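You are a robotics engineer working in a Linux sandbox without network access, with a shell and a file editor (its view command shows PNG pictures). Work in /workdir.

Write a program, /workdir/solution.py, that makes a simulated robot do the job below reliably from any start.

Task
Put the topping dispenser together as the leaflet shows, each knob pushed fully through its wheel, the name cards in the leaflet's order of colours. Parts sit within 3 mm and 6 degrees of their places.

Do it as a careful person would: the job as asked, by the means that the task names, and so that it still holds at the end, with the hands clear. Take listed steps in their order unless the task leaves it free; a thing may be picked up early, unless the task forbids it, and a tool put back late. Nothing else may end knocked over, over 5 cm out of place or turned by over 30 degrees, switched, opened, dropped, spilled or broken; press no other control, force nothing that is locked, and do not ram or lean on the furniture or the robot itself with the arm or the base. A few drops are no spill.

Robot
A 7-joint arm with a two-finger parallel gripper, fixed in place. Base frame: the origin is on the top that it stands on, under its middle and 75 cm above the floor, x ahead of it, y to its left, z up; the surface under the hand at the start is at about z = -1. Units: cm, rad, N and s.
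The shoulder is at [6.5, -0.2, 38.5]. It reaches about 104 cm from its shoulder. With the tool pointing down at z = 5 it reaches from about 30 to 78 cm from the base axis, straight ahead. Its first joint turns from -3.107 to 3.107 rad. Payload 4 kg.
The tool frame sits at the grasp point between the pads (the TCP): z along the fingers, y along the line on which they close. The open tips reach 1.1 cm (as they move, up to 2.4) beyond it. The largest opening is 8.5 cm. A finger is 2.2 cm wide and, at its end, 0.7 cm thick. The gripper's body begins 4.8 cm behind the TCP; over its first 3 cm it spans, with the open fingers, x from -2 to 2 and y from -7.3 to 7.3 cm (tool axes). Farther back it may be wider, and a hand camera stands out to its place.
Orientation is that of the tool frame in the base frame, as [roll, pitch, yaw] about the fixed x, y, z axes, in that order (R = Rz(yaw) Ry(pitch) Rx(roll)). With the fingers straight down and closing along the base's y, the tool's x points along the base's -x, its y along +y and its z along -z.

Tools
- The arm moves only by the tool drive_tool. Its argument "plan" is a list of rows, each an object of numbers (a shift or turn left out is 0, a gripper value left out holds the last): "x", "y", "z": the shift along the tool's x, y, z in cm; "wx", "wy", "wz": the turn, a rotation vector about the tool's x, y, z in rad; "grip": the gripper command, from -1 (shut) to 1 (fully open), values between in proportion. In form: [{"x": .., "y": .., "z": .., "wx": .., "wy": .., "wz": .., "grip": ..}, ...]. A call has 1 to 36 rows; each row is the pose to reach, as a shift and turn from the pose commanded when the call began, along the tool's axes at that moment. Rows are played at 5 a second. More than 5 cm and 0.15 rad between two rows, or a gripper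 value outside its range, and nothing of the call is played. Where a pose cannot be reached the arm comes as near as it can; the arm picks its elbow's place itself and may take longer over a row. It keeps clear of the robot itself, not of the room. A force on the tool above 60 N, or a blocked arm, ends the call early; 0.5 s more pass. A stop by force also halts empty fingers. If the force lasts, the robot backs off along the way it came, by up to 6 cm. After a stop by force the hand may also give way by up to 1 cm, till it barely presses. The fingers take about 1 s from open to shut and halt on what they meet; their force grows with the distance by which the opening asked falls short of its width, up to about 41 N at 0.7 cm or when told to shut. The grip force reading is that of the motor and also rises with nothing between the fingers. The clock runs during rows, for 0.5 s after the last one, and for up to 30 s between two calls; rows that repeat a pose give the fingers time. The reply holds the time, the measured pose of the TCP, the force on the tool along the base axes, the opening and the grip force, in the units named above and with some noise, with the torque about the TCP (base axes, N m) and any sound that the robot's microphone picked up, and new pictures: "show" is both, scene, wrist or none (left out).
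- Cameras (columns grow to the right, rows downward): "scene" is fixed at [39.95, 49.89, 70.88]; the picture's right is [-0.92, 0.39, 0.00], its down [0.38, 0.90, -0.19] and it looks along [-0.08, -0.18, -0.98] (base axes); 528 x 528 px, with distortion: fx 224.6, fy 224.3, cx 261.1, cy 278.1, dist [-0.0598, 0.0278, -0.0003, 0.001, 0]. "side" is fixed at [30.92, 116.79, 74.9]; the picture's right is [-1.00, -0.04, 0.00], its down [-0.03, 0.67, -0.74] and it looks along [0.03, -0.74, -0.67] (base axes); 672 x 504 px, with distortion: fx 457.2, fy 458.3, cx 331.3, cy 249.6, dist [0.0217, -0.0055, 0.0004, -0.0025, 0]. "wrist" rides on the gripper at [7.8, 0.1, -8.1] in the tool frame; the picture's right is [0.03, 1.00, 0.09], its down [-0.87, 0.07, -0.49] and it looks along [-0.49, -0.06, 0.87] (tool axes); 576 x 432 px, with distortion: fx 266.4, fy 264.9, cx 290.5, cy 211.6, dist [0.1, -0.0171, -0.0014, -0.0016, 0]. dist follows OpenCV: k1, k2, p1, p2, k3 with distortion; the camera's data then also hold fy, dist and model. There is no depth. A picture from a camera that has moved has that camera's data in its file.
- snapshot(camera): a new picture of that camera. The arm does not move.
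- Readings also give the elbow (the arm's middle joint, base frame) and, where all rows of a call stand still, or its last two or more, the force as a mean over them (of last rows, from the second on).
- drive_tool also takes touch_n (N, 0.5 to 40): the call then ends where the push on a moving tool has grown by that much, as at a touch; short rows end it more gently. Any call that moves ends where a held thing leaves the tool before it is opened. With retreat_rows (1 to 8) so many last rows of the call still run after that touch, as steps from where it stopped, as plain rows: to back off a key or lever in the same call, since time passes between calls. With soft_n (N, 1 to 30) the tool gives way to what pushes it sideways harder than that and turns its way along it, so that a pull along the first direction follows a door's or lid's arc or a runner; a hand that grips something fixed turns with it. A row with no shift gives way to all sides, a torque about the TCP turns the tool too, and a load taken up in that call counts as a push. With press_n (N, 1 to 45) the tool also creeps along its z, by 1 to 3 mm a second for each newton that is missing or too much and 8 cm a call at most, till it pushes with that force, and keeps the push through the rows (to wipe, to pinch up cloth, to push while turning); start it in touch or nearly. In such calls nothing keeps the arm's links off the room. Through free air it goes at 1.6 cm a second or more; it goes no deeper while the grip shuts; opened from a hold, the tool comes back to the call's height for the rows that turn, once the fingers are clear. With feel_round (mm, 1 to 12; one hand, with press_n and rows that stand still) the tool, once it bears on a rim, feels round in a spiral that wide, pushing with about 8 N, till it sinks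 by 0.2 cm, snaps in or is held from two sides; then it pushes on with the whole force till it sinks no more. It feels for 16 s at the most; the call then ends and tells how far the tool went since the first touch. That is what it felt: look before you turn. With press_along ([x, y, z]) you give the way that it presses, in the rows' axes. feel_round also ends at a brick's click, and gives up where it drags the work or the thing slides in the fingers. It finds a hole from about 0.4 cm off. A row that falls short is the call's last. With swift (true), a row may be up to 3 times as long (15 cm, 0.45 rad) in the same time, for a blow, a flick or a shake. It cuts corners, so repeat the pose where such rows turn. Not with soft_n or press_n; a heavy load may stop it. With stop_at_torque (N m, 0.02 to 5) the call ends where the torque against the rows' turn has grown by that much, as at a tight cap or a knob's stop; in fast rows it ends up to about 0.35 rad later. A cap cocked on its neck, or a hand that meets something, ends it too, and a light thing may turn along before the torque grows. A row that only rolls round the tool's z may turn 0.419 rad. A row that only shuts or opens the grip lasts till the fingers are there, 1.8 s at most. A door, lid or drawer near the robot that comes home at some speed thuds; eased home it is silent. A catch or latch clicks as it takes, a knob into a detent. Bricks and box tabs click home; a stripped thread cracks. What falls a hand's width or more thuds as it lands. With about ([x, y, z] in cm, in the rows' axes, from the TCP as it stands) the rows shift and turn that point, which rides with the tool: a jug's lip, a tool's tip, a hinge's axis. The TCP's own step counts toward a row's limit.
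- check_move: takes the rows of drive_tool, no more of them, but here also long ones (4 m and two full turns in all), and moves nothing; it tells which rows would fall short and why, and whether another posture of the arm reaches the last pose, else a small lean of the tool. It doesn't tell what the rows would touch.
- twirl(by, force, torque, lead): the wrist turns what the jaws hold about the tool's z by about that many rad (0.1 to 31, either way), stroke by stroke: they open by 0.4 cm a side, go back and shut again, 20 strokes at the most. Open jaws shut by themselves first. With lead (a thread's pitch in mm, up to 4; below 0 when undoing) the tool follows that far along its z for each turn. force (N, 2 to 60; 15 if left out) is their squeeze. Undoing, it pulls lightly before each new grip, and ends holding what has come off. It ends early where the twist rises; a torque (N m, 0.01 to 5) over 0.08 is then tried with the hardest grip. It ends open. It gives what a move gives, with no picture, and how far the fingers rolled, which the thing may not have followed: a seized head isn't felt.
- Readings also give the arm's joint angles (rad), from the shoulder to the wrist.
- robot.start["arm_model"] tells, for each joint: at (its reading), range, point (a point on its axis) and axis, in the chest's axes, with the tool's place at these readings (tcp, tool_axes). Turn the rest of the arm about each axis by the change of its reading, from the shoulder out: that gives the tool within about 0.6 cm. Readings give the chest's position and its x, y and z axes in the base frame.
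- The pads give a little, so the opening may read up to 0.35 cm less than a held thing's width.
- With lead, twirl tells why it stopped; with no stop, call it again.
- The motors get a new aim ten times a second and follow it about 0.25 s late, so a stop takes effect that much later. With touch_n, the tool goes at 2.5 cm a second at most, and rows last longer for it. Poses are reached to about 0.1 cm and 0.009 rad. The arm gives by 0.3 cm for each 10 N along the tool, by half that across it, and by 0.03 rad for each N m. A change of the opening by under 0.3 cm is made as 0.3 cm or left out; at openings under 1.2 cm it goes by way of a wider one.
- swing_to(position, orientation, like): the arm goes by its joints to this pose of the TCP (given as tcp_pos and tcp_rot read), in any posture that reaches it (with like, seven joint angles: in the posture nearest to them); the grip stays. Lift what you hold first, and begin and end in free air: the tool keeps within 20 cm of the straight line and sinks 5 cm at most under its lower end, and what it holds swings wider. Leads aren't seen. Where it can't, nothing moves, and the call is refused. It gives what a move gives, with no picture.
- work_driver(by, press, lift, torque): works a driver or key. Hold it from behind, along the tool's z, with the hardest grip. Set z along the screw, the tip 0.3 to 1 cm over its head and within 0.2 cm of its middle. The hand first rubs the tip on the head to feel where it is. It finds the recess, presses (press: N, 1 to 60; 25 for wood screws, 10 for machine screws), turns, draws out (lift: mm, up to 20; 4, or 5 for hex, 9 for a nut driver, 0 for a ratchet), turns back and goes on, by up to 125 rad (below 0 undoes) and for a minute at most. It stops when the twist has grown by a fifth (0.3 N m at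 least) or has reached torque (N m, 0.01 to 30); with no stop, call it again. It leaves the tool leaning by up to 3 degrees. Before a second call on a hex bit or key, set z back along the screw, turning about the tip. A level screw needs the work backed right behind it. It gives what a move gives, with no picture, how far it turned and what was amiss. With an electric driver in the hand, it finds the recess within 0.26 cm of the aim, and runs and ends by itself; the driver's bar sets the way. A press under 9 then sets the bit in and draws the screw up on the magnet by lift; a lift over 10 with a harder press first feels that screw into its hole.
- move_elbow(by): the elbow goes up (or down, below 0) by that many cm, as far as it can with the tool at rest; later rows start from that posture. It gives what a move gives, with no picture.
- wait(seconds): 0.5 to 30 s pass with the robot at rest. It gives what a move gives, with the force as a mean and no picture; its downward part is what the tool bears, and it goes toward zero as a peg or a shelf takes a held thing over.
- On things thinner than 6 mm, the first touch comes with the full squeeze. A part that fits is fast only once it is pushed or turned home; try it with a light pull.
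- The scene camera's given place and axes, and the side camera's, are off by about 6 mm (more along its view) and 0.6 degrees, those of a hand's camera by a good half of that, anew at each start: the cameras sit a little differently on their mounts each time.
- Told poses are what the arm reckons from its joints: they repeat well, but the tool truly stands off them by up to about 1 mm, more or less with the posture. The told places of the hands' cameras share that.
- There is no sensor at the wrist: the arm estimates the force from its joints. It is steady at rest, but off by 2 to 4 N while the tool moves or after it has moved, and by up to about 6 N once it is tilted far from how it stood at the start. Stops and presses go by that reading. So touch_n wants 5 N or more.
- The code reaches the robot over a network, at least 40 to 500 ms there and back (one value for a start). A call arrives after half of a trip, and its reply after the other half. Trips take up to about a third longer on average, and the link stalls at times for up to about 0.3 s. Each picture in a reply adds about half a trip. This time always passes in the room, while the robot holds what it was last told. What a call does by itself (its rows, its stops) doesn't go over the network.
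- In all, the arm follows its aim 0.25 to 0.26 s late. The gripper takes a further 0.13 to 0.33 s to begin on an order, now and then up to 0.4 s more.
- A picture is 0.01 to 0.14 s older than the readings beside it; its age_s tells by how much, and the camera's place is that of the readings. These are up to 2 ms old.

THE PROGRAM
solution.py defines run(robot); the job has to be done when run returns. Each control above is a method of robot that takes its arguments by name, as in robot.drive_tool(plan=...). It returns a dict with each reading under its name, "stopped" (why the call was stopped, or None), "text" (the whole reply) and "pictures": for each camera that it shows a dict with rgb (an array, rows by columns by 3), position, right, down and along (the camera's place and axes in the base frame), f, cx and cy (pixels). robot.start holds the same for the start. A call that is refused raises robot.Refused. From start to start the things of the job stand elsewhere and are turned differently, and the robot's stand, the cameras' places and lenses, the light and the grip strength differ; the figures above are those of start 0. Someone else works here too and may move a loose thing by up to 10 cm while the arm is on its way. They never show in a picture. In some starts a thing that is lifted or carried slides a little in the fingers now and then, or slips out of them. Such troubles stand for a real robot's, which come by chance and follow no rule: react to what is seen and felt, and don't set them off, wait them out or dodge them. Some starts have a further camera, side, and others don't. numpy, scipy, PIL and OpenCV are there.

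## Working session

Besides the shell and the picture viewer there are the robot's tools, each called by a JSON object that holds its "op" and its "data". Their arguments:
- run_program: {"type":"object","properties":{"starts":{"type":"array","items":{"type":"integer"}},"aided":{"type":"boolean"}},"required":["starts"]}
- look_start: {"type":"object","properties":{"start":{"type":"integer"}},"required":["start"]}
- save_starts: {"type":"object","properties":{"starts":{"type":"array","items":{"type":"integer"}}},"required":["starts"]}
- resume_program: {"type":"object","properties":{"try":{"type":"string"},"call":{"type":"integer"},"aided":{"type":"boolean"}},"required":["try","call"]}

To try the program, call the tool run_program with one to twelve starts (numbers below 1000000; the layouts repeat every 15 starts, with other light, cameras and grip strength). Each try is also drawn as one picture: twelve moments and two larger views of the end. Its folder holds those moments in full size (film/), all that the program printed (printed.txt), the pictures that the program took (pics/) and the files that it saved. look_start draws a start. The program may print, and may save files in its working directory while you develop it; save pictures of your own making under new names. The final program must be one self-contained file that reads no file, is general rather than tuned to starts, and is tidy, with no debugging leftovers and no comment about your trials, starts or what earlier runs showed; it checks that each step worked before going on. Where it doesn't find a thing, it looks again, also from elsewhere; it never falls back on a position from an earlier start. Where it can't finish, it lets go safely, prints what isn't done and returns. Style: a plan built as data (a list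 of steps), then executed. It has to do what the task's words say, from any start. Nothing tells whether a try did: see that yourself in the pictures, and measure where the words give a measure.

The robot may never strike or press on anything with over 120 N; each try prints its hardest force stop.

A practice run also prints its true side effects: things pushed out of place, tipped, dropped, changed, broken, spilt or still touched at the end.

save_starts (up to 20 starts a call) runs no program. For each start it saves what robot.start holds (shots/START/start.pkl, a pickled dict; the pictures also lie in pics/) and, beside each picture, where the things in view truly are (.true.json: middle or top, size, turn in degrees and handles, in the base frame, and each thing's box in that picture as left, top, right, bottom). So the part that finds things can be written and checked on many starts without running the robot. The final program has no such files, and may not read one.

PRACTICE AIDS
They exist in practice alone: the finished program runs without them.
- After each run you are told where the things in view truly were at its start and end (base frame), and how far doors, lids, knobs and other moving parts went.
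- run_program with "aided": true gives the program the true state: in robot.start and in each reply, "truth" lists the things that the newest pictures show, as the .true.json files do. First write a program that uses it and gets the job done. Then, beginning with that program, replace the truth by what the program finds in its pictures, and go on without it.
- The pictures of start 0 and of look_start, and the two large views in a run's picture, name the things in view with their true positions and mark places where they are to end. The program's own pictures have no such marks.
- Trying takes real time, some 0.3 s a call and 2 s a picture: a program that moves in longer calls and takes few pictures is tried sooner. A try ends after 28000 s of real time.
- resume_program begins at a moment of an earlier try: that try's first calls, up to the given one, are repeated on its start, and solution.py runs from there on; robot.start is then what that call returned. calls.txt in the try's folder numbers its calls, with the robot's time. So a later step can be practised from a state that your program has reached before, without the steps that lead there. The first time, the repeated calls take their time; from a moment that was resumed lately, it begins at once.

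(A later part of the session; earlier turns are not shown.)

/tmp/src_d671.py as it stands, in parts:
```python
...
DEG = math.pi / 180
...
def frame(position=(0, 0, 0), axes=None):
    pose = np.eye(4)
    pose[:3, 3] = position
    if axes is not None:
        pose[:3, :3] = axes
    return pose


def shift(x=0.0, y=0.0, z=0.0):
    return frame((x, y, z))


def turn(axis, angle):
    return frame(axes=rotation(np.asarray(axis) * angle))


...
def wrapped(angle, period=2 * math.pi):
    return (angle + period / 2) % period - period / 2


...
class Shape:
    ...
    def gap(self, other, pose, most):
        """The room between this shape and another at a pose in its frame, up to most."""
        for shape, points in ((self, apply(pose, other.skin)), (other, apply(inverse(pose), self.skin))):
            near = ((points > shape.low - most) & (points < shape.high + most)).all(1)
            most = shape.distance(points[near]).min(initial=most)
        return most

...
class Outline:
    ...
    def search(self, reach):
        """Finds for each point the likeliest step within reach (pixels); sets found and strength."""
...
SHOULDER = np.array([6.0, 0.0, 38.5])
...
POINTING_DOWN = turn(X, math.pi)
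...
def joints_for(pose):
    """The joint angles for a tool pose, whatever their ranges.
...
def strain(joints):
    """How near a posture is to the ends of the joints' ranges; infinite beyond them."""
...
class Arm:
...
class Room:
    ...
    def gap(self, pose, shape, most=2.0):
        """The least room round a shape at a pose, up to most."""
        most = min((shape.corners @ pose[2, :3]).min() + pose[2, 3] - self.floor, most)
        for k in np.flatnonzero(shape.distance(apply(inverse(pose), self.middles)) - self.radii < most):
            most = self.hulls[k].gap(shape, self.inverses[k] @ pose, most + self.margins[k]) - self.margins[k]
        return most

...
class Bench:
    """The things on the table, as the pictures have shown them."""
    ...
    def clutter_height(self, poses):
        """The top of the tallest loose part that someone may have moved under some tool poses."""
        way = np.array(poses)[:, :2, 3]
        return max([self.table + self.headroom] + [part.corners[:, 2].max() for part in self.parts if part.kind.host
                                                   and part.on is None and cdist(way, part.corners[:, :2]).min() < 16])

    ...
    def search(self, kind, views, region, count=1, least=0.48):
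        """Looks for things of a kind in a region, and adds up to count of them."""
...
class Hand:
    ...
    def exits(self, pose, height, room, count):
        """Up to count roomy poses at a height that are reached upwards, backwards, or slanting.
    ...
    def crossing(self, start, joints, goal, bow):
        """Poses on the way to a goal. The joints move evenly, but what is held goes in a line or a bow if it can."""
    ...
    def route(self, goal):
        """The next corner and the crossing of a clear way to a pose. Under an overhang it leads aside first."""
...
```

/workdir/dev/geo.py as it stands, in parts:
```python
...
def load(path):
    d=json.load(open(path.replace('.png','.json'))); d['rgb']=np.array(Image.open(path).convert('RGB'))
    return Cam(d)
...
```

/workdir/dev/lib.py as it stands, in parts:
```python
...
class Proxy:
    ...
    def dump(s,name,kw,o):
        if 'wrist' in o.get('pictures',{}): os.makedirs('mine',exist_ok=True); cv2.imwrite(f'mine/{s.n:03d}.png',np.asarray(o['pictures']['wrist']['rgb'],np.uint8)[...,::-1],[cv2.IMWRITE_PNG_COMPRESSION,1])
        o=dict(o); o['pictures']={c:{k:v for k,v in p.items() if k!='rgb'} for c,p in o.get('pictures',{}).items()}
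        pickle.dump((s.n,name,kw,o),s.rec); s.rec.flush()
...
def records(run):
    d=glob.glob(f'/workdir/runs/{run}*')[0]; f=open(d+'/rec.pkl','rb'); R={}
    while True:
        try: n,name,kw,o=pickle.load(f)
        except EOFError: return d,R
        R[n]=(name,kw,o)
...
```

```bash
cd /workdir; cat src/g_bench.py; cat src/e_arm.py
```

```text
# ----------------------------------------------------------------------------------------------
# What is known to be on the table
# ----------------------------------------------------------------------------------------------

class Part(Body):
    def __init__(self, kind, pose):
        super().__init__(kind.shape, pose)
        self.kind, self.bay = kind, None

    @property
    def middle(self):
        return apply(self.place, self.kind.hull.middle)

    @property
    def corners(self):
        return apply(self.place, self.kind.hull.corners)


class Room:
    """The hulls that the hand and what it holds have to keep clear of."""

    def __init__(self, parts, floor):
        self.floor, self.hulls = floor, [part.kind.hull for part in parts]
        self.inverses = [inverse(part.place) for part in parts]
        self.margins = [part.kind.margin if part.on is None or part.kind in (HOPPER, LID) else 0.0 for part in parts]
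        self.middles = np.array([apply(part.place, part.kind.hull.middle) for part in parts])
        self.radii = np.array([hull.radius for hull in self.hulls]) + self.margins
        self.tall = [k for k, part in enumerate(parts) if part.kind is not ROBOT and part.corners[:, 2].max() > 15]

    def gap(self, pose, shape, most=2.0):
        """The least room round a shape at a pose, up to most."""
        most = min((shape.corners @ pose[2, :3]).min() + pose[2, 3] - self.floor, most)
        for k in np.flatnonzero(shape.distance(apply(inverse(pose), self.middles)) - self.radii < most):
            most = self.hulls[k].gap(shape, self.inverses[k] @ pose, most + self.margins[k]) - self.margins[k]
        return most

    def hand_gap(self, pose, opening, most=2.0):
        """The least room round the hand and the forearm, up to most."""
        forearm = apply(forearm_pose(joints_for(pose)), np.outer(np.linspace(0, FOREARM, 9), Z))
        for k in self.tall:
            most = min(self.hulls[k].distance(apply(self.inverses[k], forearm)).min() - 6, most)
        return self.gap(pose, hand_shape(round(opening, 1)), most)


@dataclass
class Region:
    """Where a search looks: in squares round some spots."""
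    spots: np.ndarray
    slide: float  # half the side of a square
    rests: list = None  # how the thing lies there, if not as it usually does on the table
    ground: list = ()
    slacks: tuple = ((0.1, 0),)  # pairs of how far its height may be off and by how many degrees it may lean


def squares(pose, x, y, slide, **more):
    """The region that covers a stretch of the table, given in the frame of a pose."""
    ticks = 2 * slide * np.arange(-8, 9)
    spots = pose[:3, 3] + np.array(list(itertools.product(ticks, ticks, [0])))
    low, high = np.transpose([span(x), span(y)]) + [[-0.7 * slide], [0.7 * slide]]
    local = apply(inverse(pose), spots)[:, :2]
    return Region(spots[((local > low) & (local < high)).all(1)], slide, **more)


class Bench:
    """The things on the table, as the pictures have shown them."""

    SURE = 0.45

    def __init__(self):
        self.parts, self.stand, self.table = [Part(ROBOT, np.eye(4))], None, -1.0
        self.headroom = 0.0  # kept over the table for things that haven't been found yet
        self.spots = np.zeros((0, 3))  # points of the table on which only things of the job have been seen
        self.foreign = np.zeros((0, 3))  # points that are taken by other things, off the table or unseen

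    def add(self, part, bay=None):
        """Takes note of a part: loose, or fitted in a bay, with its frame turned as its seat's."""
        self.parts.append(part)
        if bay is not None:
            part.pose = part.pose @ nearest_twin(part.kind, part.place, self.seat(part.kind, bay))
            part.ride(self.stand)
            part.bay = bay

    def without(self, parts):
        other = copy.copy(self)
        other.parts = [part for part in self.parts if part not in parts]
        return other

    def built_up(self):
        """The bench as it will be when the lids are on."""
        later = self.without([part for part in self.parts if part.kind in STACK])
        for kind, bay in itertools.product(STACK, BAYS):
            later.add(Part(kind, later.seat(kind, bay)), bay)
        return later

    def of(self, kind):
        return [part for part in self.parts if part.kind is kind]

    def loose(self, kind):
        return [part for part in self.of(kind) if part.on is None]

    def strays(self):
        """The loose parts that may be laid elsewhere on the table."""
        return [part for kind in (LID, CHUTE, WHEEL, HOPPER) for part in self.loose(kind)]

    def missing(self, kind):
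        return kind.count - len(self.of(kind))

    def fitted(self, kind, bay):
        return next((part for part in self.of(kind) if part.bay == bay), None)

    def host(self, kind, bay):
        return self.stand if kind.host is STAND else self.fitted(kind.host, bay)

    def seat(self, kind, bay):
        """Where a part of a kind belongs in a bay."""
        return self.host(kind, bay).place @ shift(bay * PITCH if kind.host is STAND else 0) @ frame(kind.seat)

    def far_bays_first(self, kind):
        """The bays in the order in which no part of a kind has to be carried over one that is in already."""
        side = sum(apply(inverse(self.stand.pose), part.middle)[0] for part in self.loose(kind))
        return sorted(BAYS, key=lambda bay: bay * side)

    def off_seat(self, part):
        return difference(self.seat(part.kind, part.bay), part.place)

    def seated(self, part):
        off = self.off_seat(part)
        leaning = np.linalg.norm(off[3:] * (1, part.kind not in (WHEEL, KNOB), 1))
        return off[:3] @ part.kind.outward < 0.24 and np.linalg.norm(off[:3]) < 0.35 and leaning < 4.5 * DEG

    def reseat(self, part, off=(0,) * 6):
        """Takes a fitted part to be off its seat by a shift and turn."""
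        part.pose = inverse(self.stand.pose) @ nudged(self.seat(part.kind, part.bay), off)

    def snug(self, part):
        """Brings the pose of a part that sits in its place within the play that it has there."""
        play = np.r_[0.11, 0.11, 0.03, np.array([0.25, 0.25, 2]) * DEG]
        self.reseat(part, np.clip(self.off_seat(part), -play, play))

    def room(self, *leave_out):
        return Room([part for part in self.parts if part not in leave_out], self.table + self.headroom)

    def clutter_height(self, poses):
        """The top of the tallest loose part that someone may have moved under some tool poses."""
        way = np.array(poses)[:, :2, 3]
        return max([self.table + self.headroom] + [part.corners[:, 2].max() for part in self.parts if part.kind.host
                                                   and part.on is None and cdist(way, part.corners[:, :2]).min() < 16])

    def under(self, points):
        """Whether the table lies under all of some points."""
        return cdist(points[:, :2], self.spots[:, :2]).min(1).max() < 2

    def inland(self, point):
        """A level shift that leads from a point away from the table's edge; the nearer that is, the longer."""
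        offsets = (self.spots - point) * (1, 1, 0)
        near = offsets[np.linalg.norm(offsets, axis=1) < 22]
        return 1.4 * near.sum(0) / (len(near) + 1)

    def level(self):
        """Sets the stand level, and takes the table's height from it."""
        self.stand.pose = frame(self.stand.pose[:3, 3]) @ turn(Z, heading(self.stand.pose))
        self.table = self.stand.pose[2, 3]
        for leaflet in self.of(LEAFLET):
            leaflet.pose = moved(leaflet.pose, (self.table - leaflet.pose[2, 3]) * Z)

    def tiles(self, x, y, size):
        """The middles of squares that cover a stretch of the table, given in the stand's frame."""
        ticks = [np.linspace(low + size / 2, high - size / 2, math.ceil((high - low) / size)) for low, high in (x, y)]
        return apply(self.stand.pose, [(a, b, 0) for k, a in enumerate(ticks[0]) for b in ticks[1][::(-1) ** k]])

    def best_views(self, views, middle, radius, count):
        """The views that show a patch nearest, steepest and least hidden."""
        def badness(view):
            sight = view.pose[:3, 3] - middle
            return np.linalg.norm(sight) / min(unit(sight)[2], 0.9) ** 3 * (6 - 5 * view.share_seen(patch, screens))

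        patch = middle + np.c_[np.vstack([polygon(radius, 10), polygon(radius / 2, 5)]), np.zeros(15)]
        screens = [part for part in self.parts if part.kind in (ROBOT, STAND, LEAFLET)]
        return sorted((view for view in views if view.shows(view.project(middle))), key=badness)[:count]

    def settle(self, part, views, height=0.1, lookalikes=(np.eye(4),), wobble=0.0):
        """Fits a loose part to some views, starting from each of some turns. Returns how well it agrees."""
        def belief(cm, degrees):
            return Belief(part, (cm, cm, height), (wobble, wobble, degrees), frame(part.middle))

        wobble = wobble or part.kind.wobble
        start, guesses, outcomes = part.pose, [], [(0.0, part.pose)]
        for lookalike in lookalikes:
            part.pose = start @ lookalike
            guesses.append((seek(views, belief(0.5, min(30 / part.shape.radius, 10)), self.parts), part.pose))
        for share, part.pose in ranked(guesses)[:2]:
            if share > 0.35:
                seek(views, belief(0.25, 15 / part.shape.radius), self.parts, 8)
                outcomes.append((fit([(view, part) for view in views], [belief(0.5, 5)], self.parts), part.pose))
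        agreement, part.pose = ranked(outcomes)[0]
        return agreement

    def tumble(self, part, views):
        """Fits a loose part to some views in whatever attitude, near where it is. Returns how well it agrees."""
        middle, outcomes = part.kind.hull.middle, []
        guesses = [(0, frame(part.middle, axes) @ frame(-middle)) for axes in Rotation.random(200, 0).as_matrix()]
        for keep, cm, degrees, reach in ((40, (0.4, 0.4, 0.8), 9, 20), (12, 0.4, 7, 14), (4, 0.3, 5, 14)):
            for k, (_, part.pose) in enumerate(guesses):
                guesses[k] = seek(views, Belief(part, cm, degrees, frame(part.middle)), self.parts, reach), part.pose
            guesses = ranked(guesses)[:keep]
        for _, part.pose in guesses:
            outcomes.append((self.settle(part, views, 0.3, part.kind.lookalikes, 3), part.pose))
        agreement, part.pose = ranked(outcomes)[0]
        return agreement

    def out_of_bounds(self, points):
        """Which points are where no part can be: in or on the robot's foot, or far from the table."""
        off = cdist(points[:, :2], self.spots[:, :2]).min(1) > 7 if len(self.spots) else np.hypot(*points.T[:2]) > 90
        return off | (ROBOT.hull.distance(np.minimum(points, (math.inf, math.inf, 9))) < 2.5)

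    def overlaps(self, part):
        if self.out_of_bounds(part.middle[None])[0]:
            return True
        return any(np.linalg.norm(other.middle - part.middle) < 2.2
                   or other.kind.hull.distance(apply(inverse(other.place), [part.middle]))[0] < 0
                   for other in self.parts if other is not part and other.kind is not TRAY)

    def matched(self, kind, views, region):
        """Parts of a kind that may lie in a region, the likeliest first, each after its likeness and agreement."""
        sign, slide, candidates, distinct = kind.sign or kind.shape, region.slide, [], []
        for spot, rest in itertools.product(region.spots, region.rests or kind.rests[:1]):
            body = Body(sign, moved(rest, (*(spot - apply(rest, sign.middle))[:2], self.table)))
            middle = apply(body.pose, sign.middle)
            for view in self.best_views(views, middle, 0.7 * (slide + sign.radius), kind.glances):
                candidates += matches(view, body, distinct_yaws(kind, rest), slide, self.parts, region.ground)
        for likeness, pose in ranked(candidates):
            if len(distinct) < 100 and not self.overlaps(Part(kind, pose)) and \
                    all(cm > 0.7 or rad > 0.2 for cm, rad in (apart(pose, other) for _, other in distinct)):
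                distinct.append((likeness, pose))
        for likeness, pose in distinct:
            nearest = self.best_views(views, apply(pose, sign.middle), sign.radius, 3) or views[:1]
            closer = matches(nearest[0], Body(sign, pose), np.arange(-1, 2) * kind.yaws.step * DEG, max(slide / 4, 1.5),
                             self.parts, region.ground)
            likeness, pose = ranked(closer or [(likeness, pose)])[0]
            for height, wobble in region.slacks:
                part = Part(kind, pose)
                agreement = self.settle(part, nearest, height, kind.lookalikes, wobble) - 0.06 * bool(wobble)
                yield likeness, agreement - 0.12 * (cdist([part.middle[:2]], self.foreign[:, :2]) < 1.5).any(), part

    def search(self, kind, views, region, count=1, least=0.48):
        """Looks for things of a kind in a region, and adds up to count of them."""
        def add_better_than(need):
            for _, agreement, part in ranked(found):
                if len(added) < count and agreement > need and part not in added and not self.overlaps(part):
                    added.append(part)
                    self.parts.append(part)
            return added

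        found, added = [], []
        for likeness, agreement, part in self.matched(kind, views, region) if count else ():
            found.append((agreement ** 2 * likeness, agreement, part))
            if len(found) >= 5 + 4 * count and len(add_better_than(max(least, 0.6))) == count:
                break
        return add_better_than(least)

    def sighted(self, kind, sighting, views, middles):
        """Parts of a kind in any attitude where its colours show near some middles, each after its agreement."""
        top = max(part.corners[:, 2].max() for part in self.parts if part.kind not in (ROBOT, LEAFLET))
        spots = sighting.spots((*middles.min(0)[:2] - 9, self.table), (*middles.max(0)[:2] + 9, top + 4))
        for spot in spots[~self.out_of_bounds(spots)][:4]:
            nearest = self.best_views(views, spot, 3, 4)
            for pose in sighting.poses(nearest, spot, self.table) if nearest else ():
                part = Part(kind, pose)
                yield self.settle(part, nearest, 0.3, wobble=5) - 0.06, part

    def leads(self, kind, views, regions, hints=()):
        """Pairs of a merit and a part that may be a lost one: in some regions, above them, or as one of some hints."""
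        def nearest(part):
            return self.best_views(views, part.middle, 3, 4)

        def cover(part):
            return sighting.cover(nearest(part), part.pose[:3, :3], part.pose[:3, 3]) if sighting else 0.14

        def sunk(part):
            return max([0] + [-tray.shape.distance(apply(inverse(tray.pose) @ part.pose, part.shape.corners)).min()
                              for tray in self.of(TRAY) if kind is not TRAY])

        def plausible(part, air):
            return (len(nearest(part)) > 1 and not self.overlaps(part)
                    and Room(self.without(self.of(LEAFLET)).parts, self.table).gap(part.pose, kind.hull, 3) < air)

        sighting = kind not in (CATCHER, HOPPER, TRAY) and Sighting(kind.shape, views, self.parts)
        found = [(self.settle(part, nearest(part), 0.3, wobble=3) - 0.06, part) for part in hints if nearest(part)]
        for region in regions:
            for k, (_, agreement, part) in enumerate(self.matched(kind, views, region)):
                found.append((agreement, part))
                if k - len(region.spots) > (8 if ranked(found)[0][0] > 0.66 else 55):
                    break
        if sighting:
            found += self.sighted(kind, sighting, views, np.vstack([region.spots for region in regions]))
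        found = [lead for lead in ranked(found) if plausible(lead[1], 2.0)]
        if found and found[0][0] < 0.6 and kind.shape.radius < 10:
            part = Part(kind, max(found, key=lambda lead: 0.2 * lead[0] + cover(lead[1]))[1].pose)
            found.append((self.tumble(part, nearest(part)) - 0.06, part))
        return ranked((score + min(cover(part), 0.3) / 2 - 0.06 * sunk(part), part)
                      for score, part in found if plausible(part, 0.8))


def distinct_yaws(kind, rest):
    """The kind's yaws, without those at which it would look as at an earlier one."""
    repeats = [rotation_vector((rest @ twin @ inverse(rest))[:3, :3]) for twin in kind.twins]
    period = min([abs(w[2]) for w in repeats if abs(w[2]) > 0.1 and math.hypot(*w[:2]) < 0.01] + [2 * math.pi])
    return [yaw * DEG for yaw in kind.yaws if yaw * DEG < period - 0.01]

# ----------------------------------------------------------------------------------------------
# The arm
# ----------------------------------------------------------------------------------------------

SHOULDER = np.array([6.0, 0.0, 38.5])
UPPER_ARM, FOREARM, WRIST_TO_TCP = 42.1, 31.4, 30.95
FULL_OPENING = 8.5
POINTING_DOWN = turn(X, math.pi)


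class Trouble(Exception):
    """Something didn't go as planned: at a spot, or else at the hand."""

    def __init__(self, what, spot=None):
        super().__init__(what)
        self.spot = spot


def clamp(value, low, high):
    return max(low, min(value, high))


def joints_for(pose):
    """The joint angles for a tool pose, whatever their ranges.

    The elbow is up, but where the wrist is nearly straight it leans sideways with the tool.
    """
    out = pose[:3, 3] - WRIST_TO_TCP * pose[:3, 2] - SHOULDER
    stretch = np.linalg.norm(out)
    elbow = math.acos(clamp((stretch ** 2 - UPPER_ARM ** 2 - FOREARM ** 2) / (2 * UPPER_ARM * FOREARM), -1, 1))
    rise = math.atan2(FOREARM * math.sin(elbow), UPPER_ARM + FOREARM * math.cos(elbow))
    line = rotation(Z * math.atan2(out[1], out[0])) @ rotation(Y * math.acos(out[2] / stretch))
    down, aside, ahead = pose[:3, 2] @ line
    straightness = clamp((0.55 + elbow - rise - math.atan2(down, ahead)) / 0.35, 0, 1)
    upper = line @ rotation(Z * straightness * clamp(math.atan2(aside, down), -0.5, 0.5)) @ rotation(-Y * rise)
    wrist = rotation(-Y * elbow) @ upper.T @ pose[:3, :3] * (-1, -1, 1)
    angles = np.r_[ball_angles(upper, math.atan2(out[1], out[0])), elbow, ball_angles(wrist, 0)]
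    return angles * (1, 1, -1, 1, -1, 1, -1)


def ball_angles(axes, near):
    """The turns about z, y and z that make up a rotation, with the first of them nearest to an angle."""
    first = near + wrapped(math.atan2(axes[1, 2], axes[0, 2]) - near, math.pi)
    rest = rotation(-Z * first) @ axes
    return first, math.atan2(rest[0, 2], rest[2, 2]), math.atan2(rest[1, 0], rest[1, 1])


def forearm_pose(joints):
    base, lift, twist, elbow = joints[:4]
    return frame(SHOULDER) @ turn(Z, base) @ turn(Y, lift) @ turn(Z, -twist) @ shift(z=UPPER_ARM) @ turn(Y, elbow)


def pose_for(joints):
    roll, bend, spin = joints[4:]
    return (forearm_pose(joints) @ shift(z=FOREARM) @ turn(Z, -roll) @ turn(Y, bend) @ turn(Z, math.pi - spin)
            @ shift(z=WRIST_TO_TCP))


def strain(joints):
    """How near a posture is to the ends of the joints' ranges; infinite beyond them."""
    base, lift, twist, elbow, roll, bend, spin = joints
    wrist_out = UPPER_ARM * math.sin(lift) + FOREARM * math.sin(lift + elbow)
    if not (abs(base) < 2.7 and abs(twist) < 1.1 and 0.25 < elbow < 2.49 and abs(roll) < (1.5 if bend > 0.2 else 0.4)
            and bend < 1.97 and abs(spin) < 2.93 and wrist_out > 14):
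        return math.inf
    return (max(abs(spin) - 2.4, 0) * 2 + max(0.5 - elbow, 0) * 2 + max(elbow - 2.35, 0) * 4
            + max(bend - 1.75, 0) * 3 + abs(twist))


def steps_between(pose, goal, longest):
    """Poses along the straight way to a goal, no further apart than a row may be."""
    step = difference(pose, goal)
    count = math.ceil(max(np.linalg.norm(step[:3]) / longest, np.linalg.norm(step[3:]) / 0.14, 1))
    return [nudged(pose, step * (k + 1) / count) for k in range(count)]


def nearest_on(way, pose):
    """The pose on a way that is nearest to a pose."""
    weights, feet = np.array([1, 1, 1, 100, 100, 100]), []
    for start, end in zip(way, way[1:]):
        step = difference(start, end)
        share = difference(start, pose) @ (weights * step) / (step @ (weights * step) + 1e-9)
        feet.append(nudged(start, clamp(share, 0, 1) * step))
    return min(feet, key=lambda foot: difference(foot, pose) ** 2 @ weights, default=pose)


def sweep(start, joints, goal, count=None):
    """Pairs of a pose and its joint angles along the way to a goal on which all joints move evenly."""
    change, error = joints_for(goal) - joints, difference(pose_for(joints), start)
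    count = count or math.ceil(np.abs(change) @ (14, 14, 10, 10, 6, 6, 3) + 0.01)
    return [(nudged(pose_for(joints + share * change), (1 - share) * error), joints + share * change)
            for share in np.linspace(0, 1, count + 1)[1:]]


class Arm:
    def __init__(self, robot):
        self.robot, self.grip, self.holding = robot, 1.0, False
        self.note(robot.start)

    def note(self, reply, way=()):
        """Takes in a reply. The aim is the pose last commanded: the way's end, or where on it the tool stopped."""
        self.pose = frame(reply["tcp_pos"], Rotation.from_euler("xyz", reply["tcp_rot"]).as_matrix())
        self.opening, self.joints = reply["gripper_width"], np.array(reply["joint angles"])
        self.stopped, self.fell_short, self.reply = reply["stopped"], "out of reach" in reply["text"], reply
        self.aim = self.pose if not way else nearest_on(way, self.pose) if self.stopped else way[-1]
        if self.fell_short or apart(self.aim, self.pose)[0] > 1.5:
            self.aim = self.pose
        if self.holding and self.opening < (self.grip + 1) / 2 * FULL_OPENING + 0.1:
            self.holding = False
            raise Trouble("it slipped out of the fingers")

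    def sync(self):
        """In free air the tool is at its aim: corrects an aim that was misjudged at a stop."""
        if apart(self.aim, self.pose)[0] > 0.12:
            self.aim = self.pose

    def follow(self, way, longest=4.5, rest=0, **options):
        """Drives through the poses of a way and rests for some rows. False if it was stopped."""
        poses = [self.aim]
        for goal in way:
            poses += steps_between(poses[-1], goal, longest)
        poses = poses[1:] + poses[-1:] * rest
        while poses:
            rows = [difference(self.aim, pose) for pose in poses[:36]]
            rows = list(itertools.takewhile(lambda row: np.linalg.norm(row[3:]) < 2.9, rows))
            plan = [dict(zip(("x", "y", "z", "wx", "wy", "wz"), map(float, row)), grip=self.grip) for row in rows]
            try:
                self.note(self.robot.drive_tool(plan=plan, **options), [self.aim, *poses[:len(rows)]])
            except self.robot.Refused as refusal:
                raise Trouble(f"a move was refused ({refusal})") from refusal
            (cm, rad), poses = apart(self.pose, poses[len(rows) - 1]), poses[len(rows):]
            if self.stopped or cm > 1.5 or rad > 0.1:
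                return False
            poses = steps_between(self.aim, poses[0], longest) + poses[1:] if poses else []
        return True

    def set_opening(self, cm):
        self.grip, self.holding = float(clamp(2 * cm / FULL_OPENING - 1, -1, 1)), False
        self.note(self.robot.drive_tool(plan=[dict(grip=self.grip)] * 2), [self.aim] * 2)

    def close_on(self, width, squeeze):
        self.set_opening(width - squeeze)
        self.holding = max(width - squeeze, width - 0.6, 0) + 0.1 < self.opening < width + 0.3

    def swing(self, goal):
        """Goes to a pose with all joints moving evenly. False if it was stopped."""
        count = math.ceil(abs(joints_for(goal)[0] - self.joints[0]) / 1.2 + 0.01)
        for pose, joints in sweep(self.pose, self.joints, goal, count):
            try:
                reply = self.robot.swing_to(position=pose[:3, 3].tolist(), like=joints.tolist(),
                                            orientation=Rotation.from_matrix(pose[:3, :3]).as_euler("xyz").tolist())
                self.note(reply, [pose])
            except self.robot.Refused:
                self.follow([between for between, _ in sweep(self.pose, self.joints, pose)])
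            if self.stopped or apart(self.pose, pose)[0] > 1.5:
                return False
        return True
```

```bash
cd /workdir/dev; cat harness.py | head -60; python - <<'E'
from harness import *
from lib import *
d, recs = records('054_start87')
print(d, list(recs))
r = recs[0][2]
for k,v in r.items():
    if k not in ('pictures','arm_model'): print(k, v if k!='text' else v[:600])
E
ls /workdir/runs/054_start87 /workdir/runs/054_start87/*
```

```text
from lib import *
import lib,traceback,time
R=None
def ORDER(k): return BAYS[::-1] if k in (HOPPER,LID) else BAYS
def fmt(d): return ' '.join(f'{x:.2f}' for x in d[:3])+' / '+' '.join(f'{x/DEG:.1f}' for x in d[3:])
def name(t): return getattr(getattr(t,'kind',None),'name',type(t).__name__)
def save_state(h,tag,**extra):
    B=h.bench
    pickle.dump(dict(parts=[(p.kind.name,p.pose,p.bay,p.on is not None) for p in B.parts],table=B.table,spots=B.spots,foreign=B.foreign,cam=h.camera.pose,mount=h.mount,grip=h.arm.grip,
        reply={k:v for k,v in h.arm.reply.items() if k!='pictures'},held=h.held and (h.held.kind.name,h.held.pose),**extra),open(f'mine/{tag}.pkl','wb'))
def load_state(f,robot=None):
    S=pickle.load(open(f,'rb')); B=Bench(); B.parts=[Part(KINDS[n],p) for n,p,_,_ in S['parts']]; B.table=S['table']; B.spots=S.get('spots',[]); B.foreign=S.get('foreign',B.foreign)
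    B.stand=(B.of(STAND)+[None])[0]
    for p,(_,_,bay,on) in zip(B.parts,S['parts']): p.bay=bay; p.on=B.stand if on else None
    h=Hand.__new__(Hand); h.bench=B; h.camera=Camera(); h.camera.pose=S['cam']; h.mount=S['mount']; h.held=S['held'] and Part(KINDS[S['held'][0]],S['held'][1])
    h.arm=Arm.__new__(Arm); h.arm.robot=robot; h.arm.grip=S['grip']; h.arm.holding=False; h.arm.note(dict(S['reply'],stopped=None))
    h.arm.holding=bool(h.held)
    return h,S
def instrument(r):
    def wrap(cls,m,after):
        f=getattr(cls,m)
        def g(self,*a,**k):
            post=after(self,*a)
            try: out=f(self,*a,**k)
            except Trouble as t:
                if not getattr(t,'said',0):
                    r.say('TROUBLE in',m,str(t)); t.said=1
                if m=='advance': print(f'[{r.n}] {a[0]}: {t}')
                raise
            if callable(post): post(out)
            return out
        setattr(cls,m,g)
    def keep():
        if os.path.exists(f'mine/{r.n:03d}.png'): save_state(r.hand,f'{r.n:03d}')
    def held(s,v,*a):
        p=s.hand.held.pose
        return lambda o:(r.say('  held',o and round(o,2),fmt(difference(inverse(s.hand.held.pose),inverse(p)))),keep())
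    def stand(s,v):
        a=s.bench.stand.pose
        return lambda o:(r.say('  stand',round(o,2),fmt(difference(a,s.bench.stand.pose))),keep())
    def host(s,v,step):
        h=s.bench.host(step.kind,step.bay); b=h.pose
        if h is not s.bench.stand: return lambda o:(r.say('  host',round(o,2),fmt(difference(b,h.pose))),keep())
    def settle(s,part,views,*a):
        p=part.pose
        if part not in s.parts: return lambda o:setattr(part,'merit',o)
        return lambda o:(r.say('  settle',part.kind.name,round(o,2),fmt(difference(p,part.pose))),keep())
    wrap(Fitter,'see_held',held); wrap(Fitter,'see_host',host); wrap(Fitter,'see_stand',stand); wrap(Bench,'settle',settle)
    wrap(Fitter,'measure',lambda s,step,p,*a:lambda o:(r.say('  measure',step,round(o,2),fmt(s.bench.off_seat(p))),keep()))
    wrap(Fitter,'grip',lambda s,p,g:r.say(' take',p.kind.name,p.place[:3,3].round(1),'tilt',round(tilt(p.place@g.pose)/DEG),'w',g.width))
    def ins(s,step,twin,*a):
        tool=s.tool_for(step,twin); r.say(' insert tilt',round(tilt(tool)/DEG),tool[:3,3].round(2)); seat=s.bench.seat(step.kind,step.bay); n=r.n
        return lambda o:r.say(' inserted',step,'probes',(r.n-n+2)//4,((s.arm.pose[:3,3]-tool[:3,3])@seat[:3,:3]).round(2))
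    wrap(Fitter,'insert',ins); wrap(Fitter,'lay_down',lambda s,p:r.say(' lay_down',p[:3,3].round(1)))
    def drive(s,step,twin,*a):
        r.drive=(s.bench.seat(KNOB,step.bay),twin@inverse(s.hand.held.pose),[]); r.say(' drive tilt',round(tilt(s.arm.pose)/DEG))
        return lambda o:r.say(' driven',*r.drive[2])
    def stroke(s,step):
        seat,grasp,L=r.drive; arm=s.arm; d=[difference(seat,p@inverse(grasp)) for p in (arm.pose,arm.aim)]; f=np.array(arm.reply['force'])@seat[:3,:3]
        def post(o):
/workdir/runs/054_start87 [0]
stopped None
text time: 0.0
tcp_pos: [54.33, 2.62, 28.07]
tcp_rot: [3.14, 0.003, 3.142]
force: [0.0, 0.0, 0.0]
moment: [0.0, 0.0, 0.0]
gripper_width: 8.51
grip_force: 0.0
joint angles: [-0.532, 0.768, -1.044, 1.548, 0.693, 1.227, 2.513]
elbow: [30.42, -15.41, 69.09]
chest position: [-0.0, -0.01, 38.5]
chest axes: [[1.0, 0.0001, 0.0], [-0.0001, 1.0, 0.0], [0.0, 0.0, 1.0]]
time 0.0
tcp_pos [54.33, 2.62, 28.07]
tcp_rot [3.14, 0.003, 3.142]
force [0.0, 0.0, 0.0]
moment [0.0, 0.0, 0.0]
gripper_width 8.51
grip_force 0.0
joint angles [-0.532, 0.768, -1.044, 1.548, 0.693, 1.227, 2.513]
elbow [30.42, -15.41, 69.09]
chest position [-0.0, -0.01, 38.5]
chest axes [[1.0, 0.0001, 0.0], [-0.0001, 1.0, 0.0], [0.0, 0.0, 1.0]]
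/workdir/runs/054_start87/film.png
/workdir/runs/054_start87/log.txt
/workdir/runs/054_start87/printed.txt
/workdir/runs/054_start87/rec.pkl
/workdir/runs/054_start87/solution.py

/workdir/runs/054_start87:
film
film.png
log.txt
mine
pics
printed.txt
rec.pkl
solution.py

/workdir/runs/054_start87/film:
00_0s.png
01_0s.png
02_0s.png
03_0s.png
04_0s.png
05_0s.png
06_0s.png
07_0s.png
08_0s.png
09_0s.png
10_0s.png
11_0s.png

/workdir/runs/054_start87/mine:
000.png
step99.pkl

/workdir/runs/054_start87/pics:
000_scene.json
000_scene.png
000_side.json
000_side.png
000_wrist.json
000_wrist.png
```

```bash
cd /workdir; cat src/l_run.py; grep -n "ROBOT" src/*.py | head -30
```

```text
# ----------------------------------------------------------------------------------------------
# The job
# ----------------------------------------------------------------------------------------------

TRIES = 12


def make_plan(colours, bays):
    """The leaflet's steps in its order; then the outer parts once more, to see that they still sit."""
    chutes, wheels, knobs, hoppers, lids = ([Step(kind, bay, STACK[:k]) for bay in bays(kind)]
                                            for k, kind in enumerate(STACK))
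    catcher, cards = Step(CATCHER, 0), [Step(CARDS[colour], bay) for bay, colour in zip(BAYS, colours)]
    return [catcher, Step(LID), *chutes, *wheels, *knobs, Step(HOPPER), *hoppers, *lids, *cards, catcher, *lids]


class Job:
    def __init__(self, robot):
        self.bench = Bench()
        self.hand = Hand(robot, self.bench)
        self.survey, self.fitter = Survey(self.hand), Fitter(self.hand)

    def prepare(self):
        """Looks round and reads the leaflet, once more from elsewhere if need be. Returns the plan."""
        for veer in (0, 14, -14):
            try:
                self.survey.take_stock(veer)
                return make_plan(self.survey.read_colours(), self.bench.far_bays_first)
            except Trouble as trouble:
                reason = str(trouble)
        print(f"Nothing is done: {reason}.")
        return []

    def carry_out(self, step):
        """Works at a step till it is seen to be done. Returns None, or why it isn't."""
        if not all(self.bench.fitted(kind, step.bay) for kind in step.needs):
            return "an earlier part is missing"
        troubles = ["it doesn't sit in its place"]
        for _ in range(TRIES):
            try:
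                self.empty_hand()
                if self.fitter.advance(step):
                    return None
            except Trouble as trouble:
                troubles.append(str(trouble))
                self.recover(step, self.hand.arm.pose[:3, 3] if trouble.spot is None else trouble.spot)
                if troubles.count(str(trouble)) > (1 if self.bench.missing(step.kind) else 3):
                    break
                if step.needs and not self.bench.fitted(step.kind, step.bay) \
                        and self.carry_out(Step(step.kind.host, step.bay)):
                    return "an earlier part has come off"
        return troubles[-1]

    def empty_hand(self):
        if self.hand.arm.holding:
            self.fitter.put_aside()
        elif self.hand.held:
            self.hand.arm.set_opening(self.hand.arm.opening + 1.2)
        self.hand.held = None

    def recover(self, step, spot):
        """Frees the hand and sees how things stand where the trouble was."""
        for _ in range(2):
            with contextlib.suppress(Trouble):
                self.empty_hand()
                self.fitter.look_into(step, spot)
                self.survey.look_again(spot)
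                return self.survey.look_everywhere()

    def finish(self):
        """Leaves the hand empty and high above everything."""
        with contextlib.suppress(Trouble):
            self.empty_hand()
            pose = self.hand.arm.pose
            self.hand.go(within_reach(moved(pose, Z * max(36 - pose[2, 3], 0))))


def run(robot):
    job = Job(robot)
    plan = job.prepare()
    reasons = {step: job.carry_out(step) for step in plan}
    job.finish()
    for step, reason in reasons.items():
        if reason:
            print(f"Not done: {step}: {reason}.")
src/f_kinds.py:181:ROBOT_PIECES = [prism(polygon(11, 12), 2, (-2, 7)), box((-10, 12.5), (-12.5, 21.7), (7, 11)),
src/f_kinds.py:183:ROBOT = Kind("robot", Shape([Piece(piece.corners, finish=VAGUE) for piece in ROBOT_PIECES]), Shape(ROBOT_PIECES, 2),
src/g_bench.py:29:        self.tall = [k for k, part in enumerate(parts) if part.kind is not ROBOT and part.corners[:, 2].max() > 15]
src/g_bench.py:71:        self.parts, self.stand, self.table = [Part(ROBOT, np.eye(4))], None, -1.0
src/g_bench.py:179:        screens = [part for part in self.parts if part.kind in (ROBOT, STAND, LEAFLET)]
src/g_bench.py:215:        return off | (ROBOT.hull.distance(np.minimum(points, (math.inf, math.inf, 9))) < 2.5)
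src/g_bench.py:264:        top = max(part.corners[:, 2].max() for part in self.parts if part.kind not in (ROBOT, LEAFLET))
src/i_survey.py:24:        bench.parts, bench.headroom, self.hand.camera, self.views = bench.of(ROBOT), 29.0, Camera(), []
src/i_survey.py:59:                      if part.kind not in (ROBOT, LEAFLET)], 0) < 3
src/i_survey.py:171:        belief, known = Belief(view.camera, (0.6, 0.6, 1.2), 0.6), bench.without(bench.of(ROBOT)).parts
```

```bash
cd /workdir/dev; python - <<'E'
from harness import *
from lib import *
d, recs = records('054_start87')
r = recs[0][2]
class Rb: start=None
rb=Rb(); rb.start=dict(r)
import json
print(type(r.get('pictures')), r.get('pictures',{}).keys() if r.get('pictures') else None)
B=Bench(); B.headroom=29.
h=Hand.__new__(Hand); h.bench=B; h.held=None; h.arm=Arm(rb)
side=1
facing = frame(SHOULDER * (1, 1, 0)) @ turn(Z, side * 25 * DEG)
goal=facing @ shift(46, 0, 40) @ turn(Z, side * 90 * DEG) @ turn(Y, -15 * DEG) @ POINTING_DOWN
room=B.room()
print('gap start',h.gap(h.arm.pose,room),'goal',h.gap(goal,room), joints_for(h.arm.pose).round(2), strain(joints_for(h.arm.pose)), joints_for(goal).round(2))
for z in (0,27,32,37,44):
    ups=h.exits(h.arm.pose,z,room,3); downs=h.exits(goal,z,room,3)
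    print(z,len(ups),len(downs))
    for up in ups[:1]:
        for down in downs[:1]:
            now=h.arm.joints
            ac=h.crossing(up, now if up is h.arm.pose else now+wrapped(joints_for(up)-now), down,0)
            print('   ',up[:3,3].round(1),len(ac),min(map(h.lowest,ac)),B.clutter_height(ac),min(h.gap(p,room) for p in ac))
try: print(h.route(goal)[0][:3,3])
except Trouble as t: print(t)
E
cat /workdir/runs/054_start87/log.txt | head; cat /workdir/runs/054_start87/printed.txt
```

```text
<class 'dict'> dict_keys(['scene', 'wrist', 'side'])
gap start -1.0397476 goal 2.0 [ 0.05  0.53  0.    1.57 -0.    1.04  3.09] inf [ 0.26  0.39  0.    1.42 -0.26  1.38  1.8 ]
0 1 1
    [54.3  2.6 28.1] 37 26.878441179345693 28.0 -1.1215589
27 1 1
    [54.3  2.6 28.1] 37 26.878441179345693 28.0 -1.1215589
32 0 1
37 0 1
44 0 3
there is no clear way for the hand
[0 0s] TROUBLE in go there is no clear way for the hand
[0 0s] TROUBLE in go there is no clear way for the hand
[0 0s] TROUBLE in go there is no clear way for the hand
[0 0s] FINISH
[0 0s] TROUBLE in go there is no clear way for the hand
Nothing is done: there is no clear way for the hand.
```

View /workdir/runs/054_start87/pics/000_side.png

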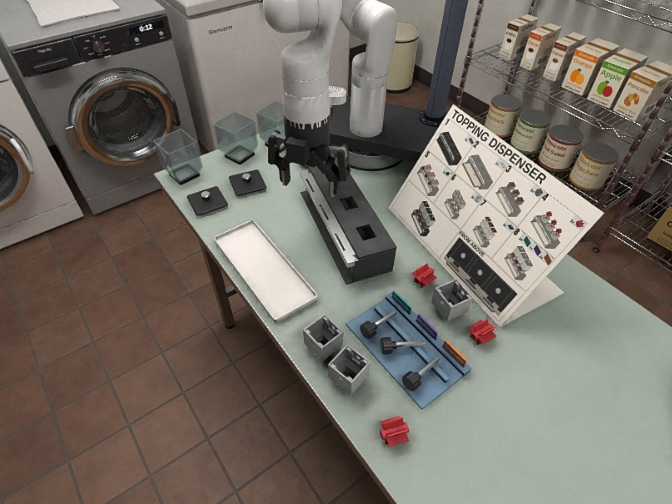

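{"op": "save_starts", "data": {"starts": [1000,1001,1002,1003,1004,1005,1006,1007,1008,1009,1010,1011,1012,1013,1014,1017,1032,1047,1062,1077]}}

```text
shots/1000: start.pkl, pics/000_scene.true.json, pics/000_wrist.true.json, pics/000_side.true.json
shots/1001: start.pkl, pics/000_scene.true.json, pics/000_wrist.true.json, pics/000_side.true.json
shots/1002: start.pkl, pics/000_scene.true.json, pics/000_wrist.true.json, pics/000_side.true.json
shots/1003: start.pkl, pics/000_scene.true.json, pics/000_wrist.true.json, pics/000_side.true.json
shots/1004: start.pkl, pics/000_scene.true.json, pics/000_wrist.true.json, pics/000_side.true.json
shots/1005: start.pkl, pics/000_scene.true.json, pics/000_wrist.true.json, pics/000_side.true.json
shots/1006: start.pkl, pics/000_scene.true.json, pics/000_wrist.true.json, pics/000_side.true.json
shots/1007: start.pkl, pics/000_scene.true.json, pics/000_wrist.true.json, pics/000_side.true.json
shots/1008: start.pkl, pics/000_scene.true.json, pics/000_wrist.true.json, pics/000_side.true.json
shots/1009: start.pkl, pics/000_scene.true.json, pics/000_wrist.true.json, pics/000_side.true.json
shots/1010: start.pkl, pics/000_scene.true.json, pics/000_wrist.true.json, pics/000_side.true.json
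shots/1011: start.pkl, pics/000_scene.true.json, pics/000_wrist.true.json, pics/000_side.true.json
shots/1012: start.pkl, pics/000_scene.true.json, pics/000_wrist.true.json, pics/000_side.true.json
shots/1013: start.pkl, pics/000_scene.true.json, pics/000_wrist.true.json, pics/000_side.true.json
shots/1014: start.pkl, pics/000_scene.true.json, pics/000_wrist.true.json, pics/000_side.true.json
shots/1017: start.pkl, pics/000_scene.true.json, pics/000_wrist.true.json, pics/000_side.true.json
shots/1032: start.pkl, pics/000_scene.true.json, pics/000_wrist.true.json, pics/000_side.true.json
shots/1047: start.pkl, pics/000_scene.true.json, pics/000_wrist.true.json, pics/000_side.true.json
shots/1062: start.pkl, pics/000_scene.true.json, pics/000_wrist.true.json, pics/000_side.true.json
shots/1077: start.pkl, pics/000_scene.true.json, pics/000_wrist.true.json, pics/000_side.true.json
```

```bash
cd /workdir/dev; python - <<'E'
from harness import *
from lib import *
import glob,re
S={}
for f in glob.glob('/workdir/shots/*/start.pkl'):
    r=pickle.load(open(f,'rb')); S[int(f.split('/')[-2])]={k:v for k,v in r.items() if k not in('pictures','truth')}
for d in sorted(glob.glob('/workdir/runs/*_start*')):
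    m=re.search(r'start(\d+)$',d)
    if not m or int(m.group(1)) in S: continue
    try:
        r=records(d.split('/')[-1])[1][0][2]
        if r['time']==0: S[int(m.group(1))]={k:v for k,v in r.items() if k not in('pictures','truth')}
    except Exception as e: pass
pickle.dump(S,open('/tmp/starts.pkl','wb'))
print(len(S))
for L in range(15):
    print(L,' | '.join(f"{n}:{' '.join(str(round(x)) for x in S[n]['tcp_pos'])} t{S[n]['joint angles'][2]:.1f} s{S[n]['joint angles'][6]:.1f}" for n in sorted(S) if n%15==L))
E
```

```text
111
0 0:16 43 35 t-0.1 s1.8 | 15:46 27 37 t-0.3 s2.4 | 30:8 43 35 t-0.1 s1.6 | 45:27 35 33 t-0.1 s2.1 | 60:48 11 35 t-0.8 s2.5 | 75:29 46 30 t-0.1 s2.0 | 90:35 28 32 t-0.2 s2.3 | 1005:5 46 37 t-0.1 s1.5
1 1:49 5 33 t-1.0 s2.6 | 16:21 49 31 t-0.1 s1.8 | 31:22 43 31 t-0.2 s1.9 | 46:53 4 31 t-1.1 s2.5 | 61:44 31 36 t-0.2 s2.4 | 76:32 36 31 t-0.1 s2.1 | 91:51 9 35 t-0.9 s2.5 | 1006:26 34 36 t-0.1 s2.1
2 2:33 32 36 t-0.1 s2.3 | 17:49 -8 36 t0.8 s-2.7 | 32:48 19 32 t-0.7 s2.4 | 47:54 5 35 t-0.9 s2.6 | 62:57 -15 29 t0.8 s-2.5 | 77:38 18 34 t-0.7 s2.4 | 92:54 -3 38 t0.7 s-2.8 | 1007:23 41 29 t-0.1 s1.9
3 3:9 49 32 t-0.1 s1.6 | 18:12 46 34 t-0.1 s1.7 | 33:48 27 32 t-0.4 s2.4 | 48:52 24 28 t-0.5 s2.4 | 63:29 36 37 t-0.1 s2.1 | 78:12 44 30 t-0.1 s1.7 | 1008:54 -1 29 t-1.2 s2.5
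4 4:27 37 35 t-0.1 s2.1 | 19:45 11 38 t-1.1 s2.5 | 34:29 35 34 t-0.1 s2.1 | 49:35 38 34 t-0.1 s2.2 | 64:23 40 33 t-0.1 s1.9 | 79:32 33 32 t-0.1 s2.2 | 1009:35 35 32 t-0.1 s2.2
5 5:50 19 34 t-0.7 s2.4 | 20:40 36 33 t-0.2 s2.2 | 35:45 10 37 t-0.9 s2.6 | 50:43 34 33 t-0.2 s2.3 | 65:45 9 38 t-0.8 s2.6 | 80:51 -19 28 t0.6 s-2.4 | 1010:49 23 35 t-0.5 s2.5
6 6:28 37 35 t-0.1 s2.1 | 21:40 32 37 t-0.1 s2.3 | 36:42 34 33 t-0.2 s2.3 | 51:46 5 39 t-1.1 s2.6 | 66:49 18 37 t-0.8 s2.4 | 81:39 38 31 t0.0 s2.3 | 1011:37 40 34 t0.1 s2.2
7 7:15 43 30 t-0.1 s1.7 | 22:46 29 28 t-0.2 s2.4 | 37:46 29 37 t-0.3 s2.4 | 52:54 5 29 t-1.0 s2.5 | 67:5 46 32 t-0.1 s1.5 | 82:43 27 38 t-0.3 s2.4 | 1012:52 22 32 t-0.6 s2.4
8 8:48 25 37 t-0.5 s2.4 | 38:23 42 33 t-0.1 s1.9 | 53:-1 46 36 t-0.1 s1.4 | 68:44 11 31 t-0.9 s2.5 | 1013:47 7 36 t-1.0 s2.6
9 9:32 28 32 t-0.1 s2.3 | 24:35 25 28 t-0.2 s2.3 | 39:52 17 28 t-0.7 s2.4 | 54:3 44 36 t-0.1 s1.5 | 69:33 43 31 t-0.1 s2.1 | 84:30 35 36 t-0.1 s2.2 | 1014:46 25 35 t-0.5 s2.4
10 10:34 -41 29 t0.1 s-2.1 | 25:54 5 28 t-1.0 s2.5 | 40:38 -36 37 t0.1 s-2.2 | 55:47 28 37 t-0.2 s2.5 | 70:53 -12 30 t0.8 s-2.5 | 85:46 29 35 t-0.3 s2.4 | 1000:50 -22 32 t0.6 s-2.4
11 11:21 -41 32 t0.1 s-1.9 | 26:37 -32 33 t0.1 s-2.3 | 41:45 -30 36 t0.3 s-2.3 | 56:28 -33 35 t0.1 s-2.1 | 71:51 17 33 t-0.7 s2.4 | 86:32 -44 30 t0.1 s-2.1 | 1001:50 -5 35 t0.9 s-2.7
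12 12:46 33 30 t-0.2 s2.4 | 27:53 6 29 t-1.1 s2.4 | 42:29 41 36 t-0.1 s2.1 | 57:33 43 30 t-0.2 s2.1 | 72:56 -10 31 t0.9 s-2.5 | 87:54 3 28 t-1.0 s2.5 | 1002:44 28 33 t-0.3 s2.4 | 1017:45 30 35 t-0.2 s2.4 | 1032:54 -8 30 t0.9 s-2.5 | 1047:52 8 32 t-1.1 s2.4 | 1062:47 -26 37 t0.5 s-2.4 | 1077:28 47 27 t-0.2 s1.9
13 13:39 -25 30 t0.3 s-2.4 | 28:46 -2 38 t1.5 s2.4 | 43:47 -27 36 t0.4 s-2.4 | 58:48 26 33 t-0.4 s2.4 | 73:37 -32 30 t0.1 s-2.3 | 88:38 -36 33 t0.1 s-2.3 | 1003:41 -36 33 t0.1 s-2.3
14 14:-3 46 34 t-0.1 s1.3 | 29:43 31 37 t-0.2 s2.4 | 44:54 21 28 t-0.6 s2.4 | 59:50 8 30 t-1.0 s2.4 | 74:31 34 37 t-0.1 s2.2 | 89:3 46 38 t-0.1 s1.5 | 1004:24 45 36 t-0.1 s1.9
```

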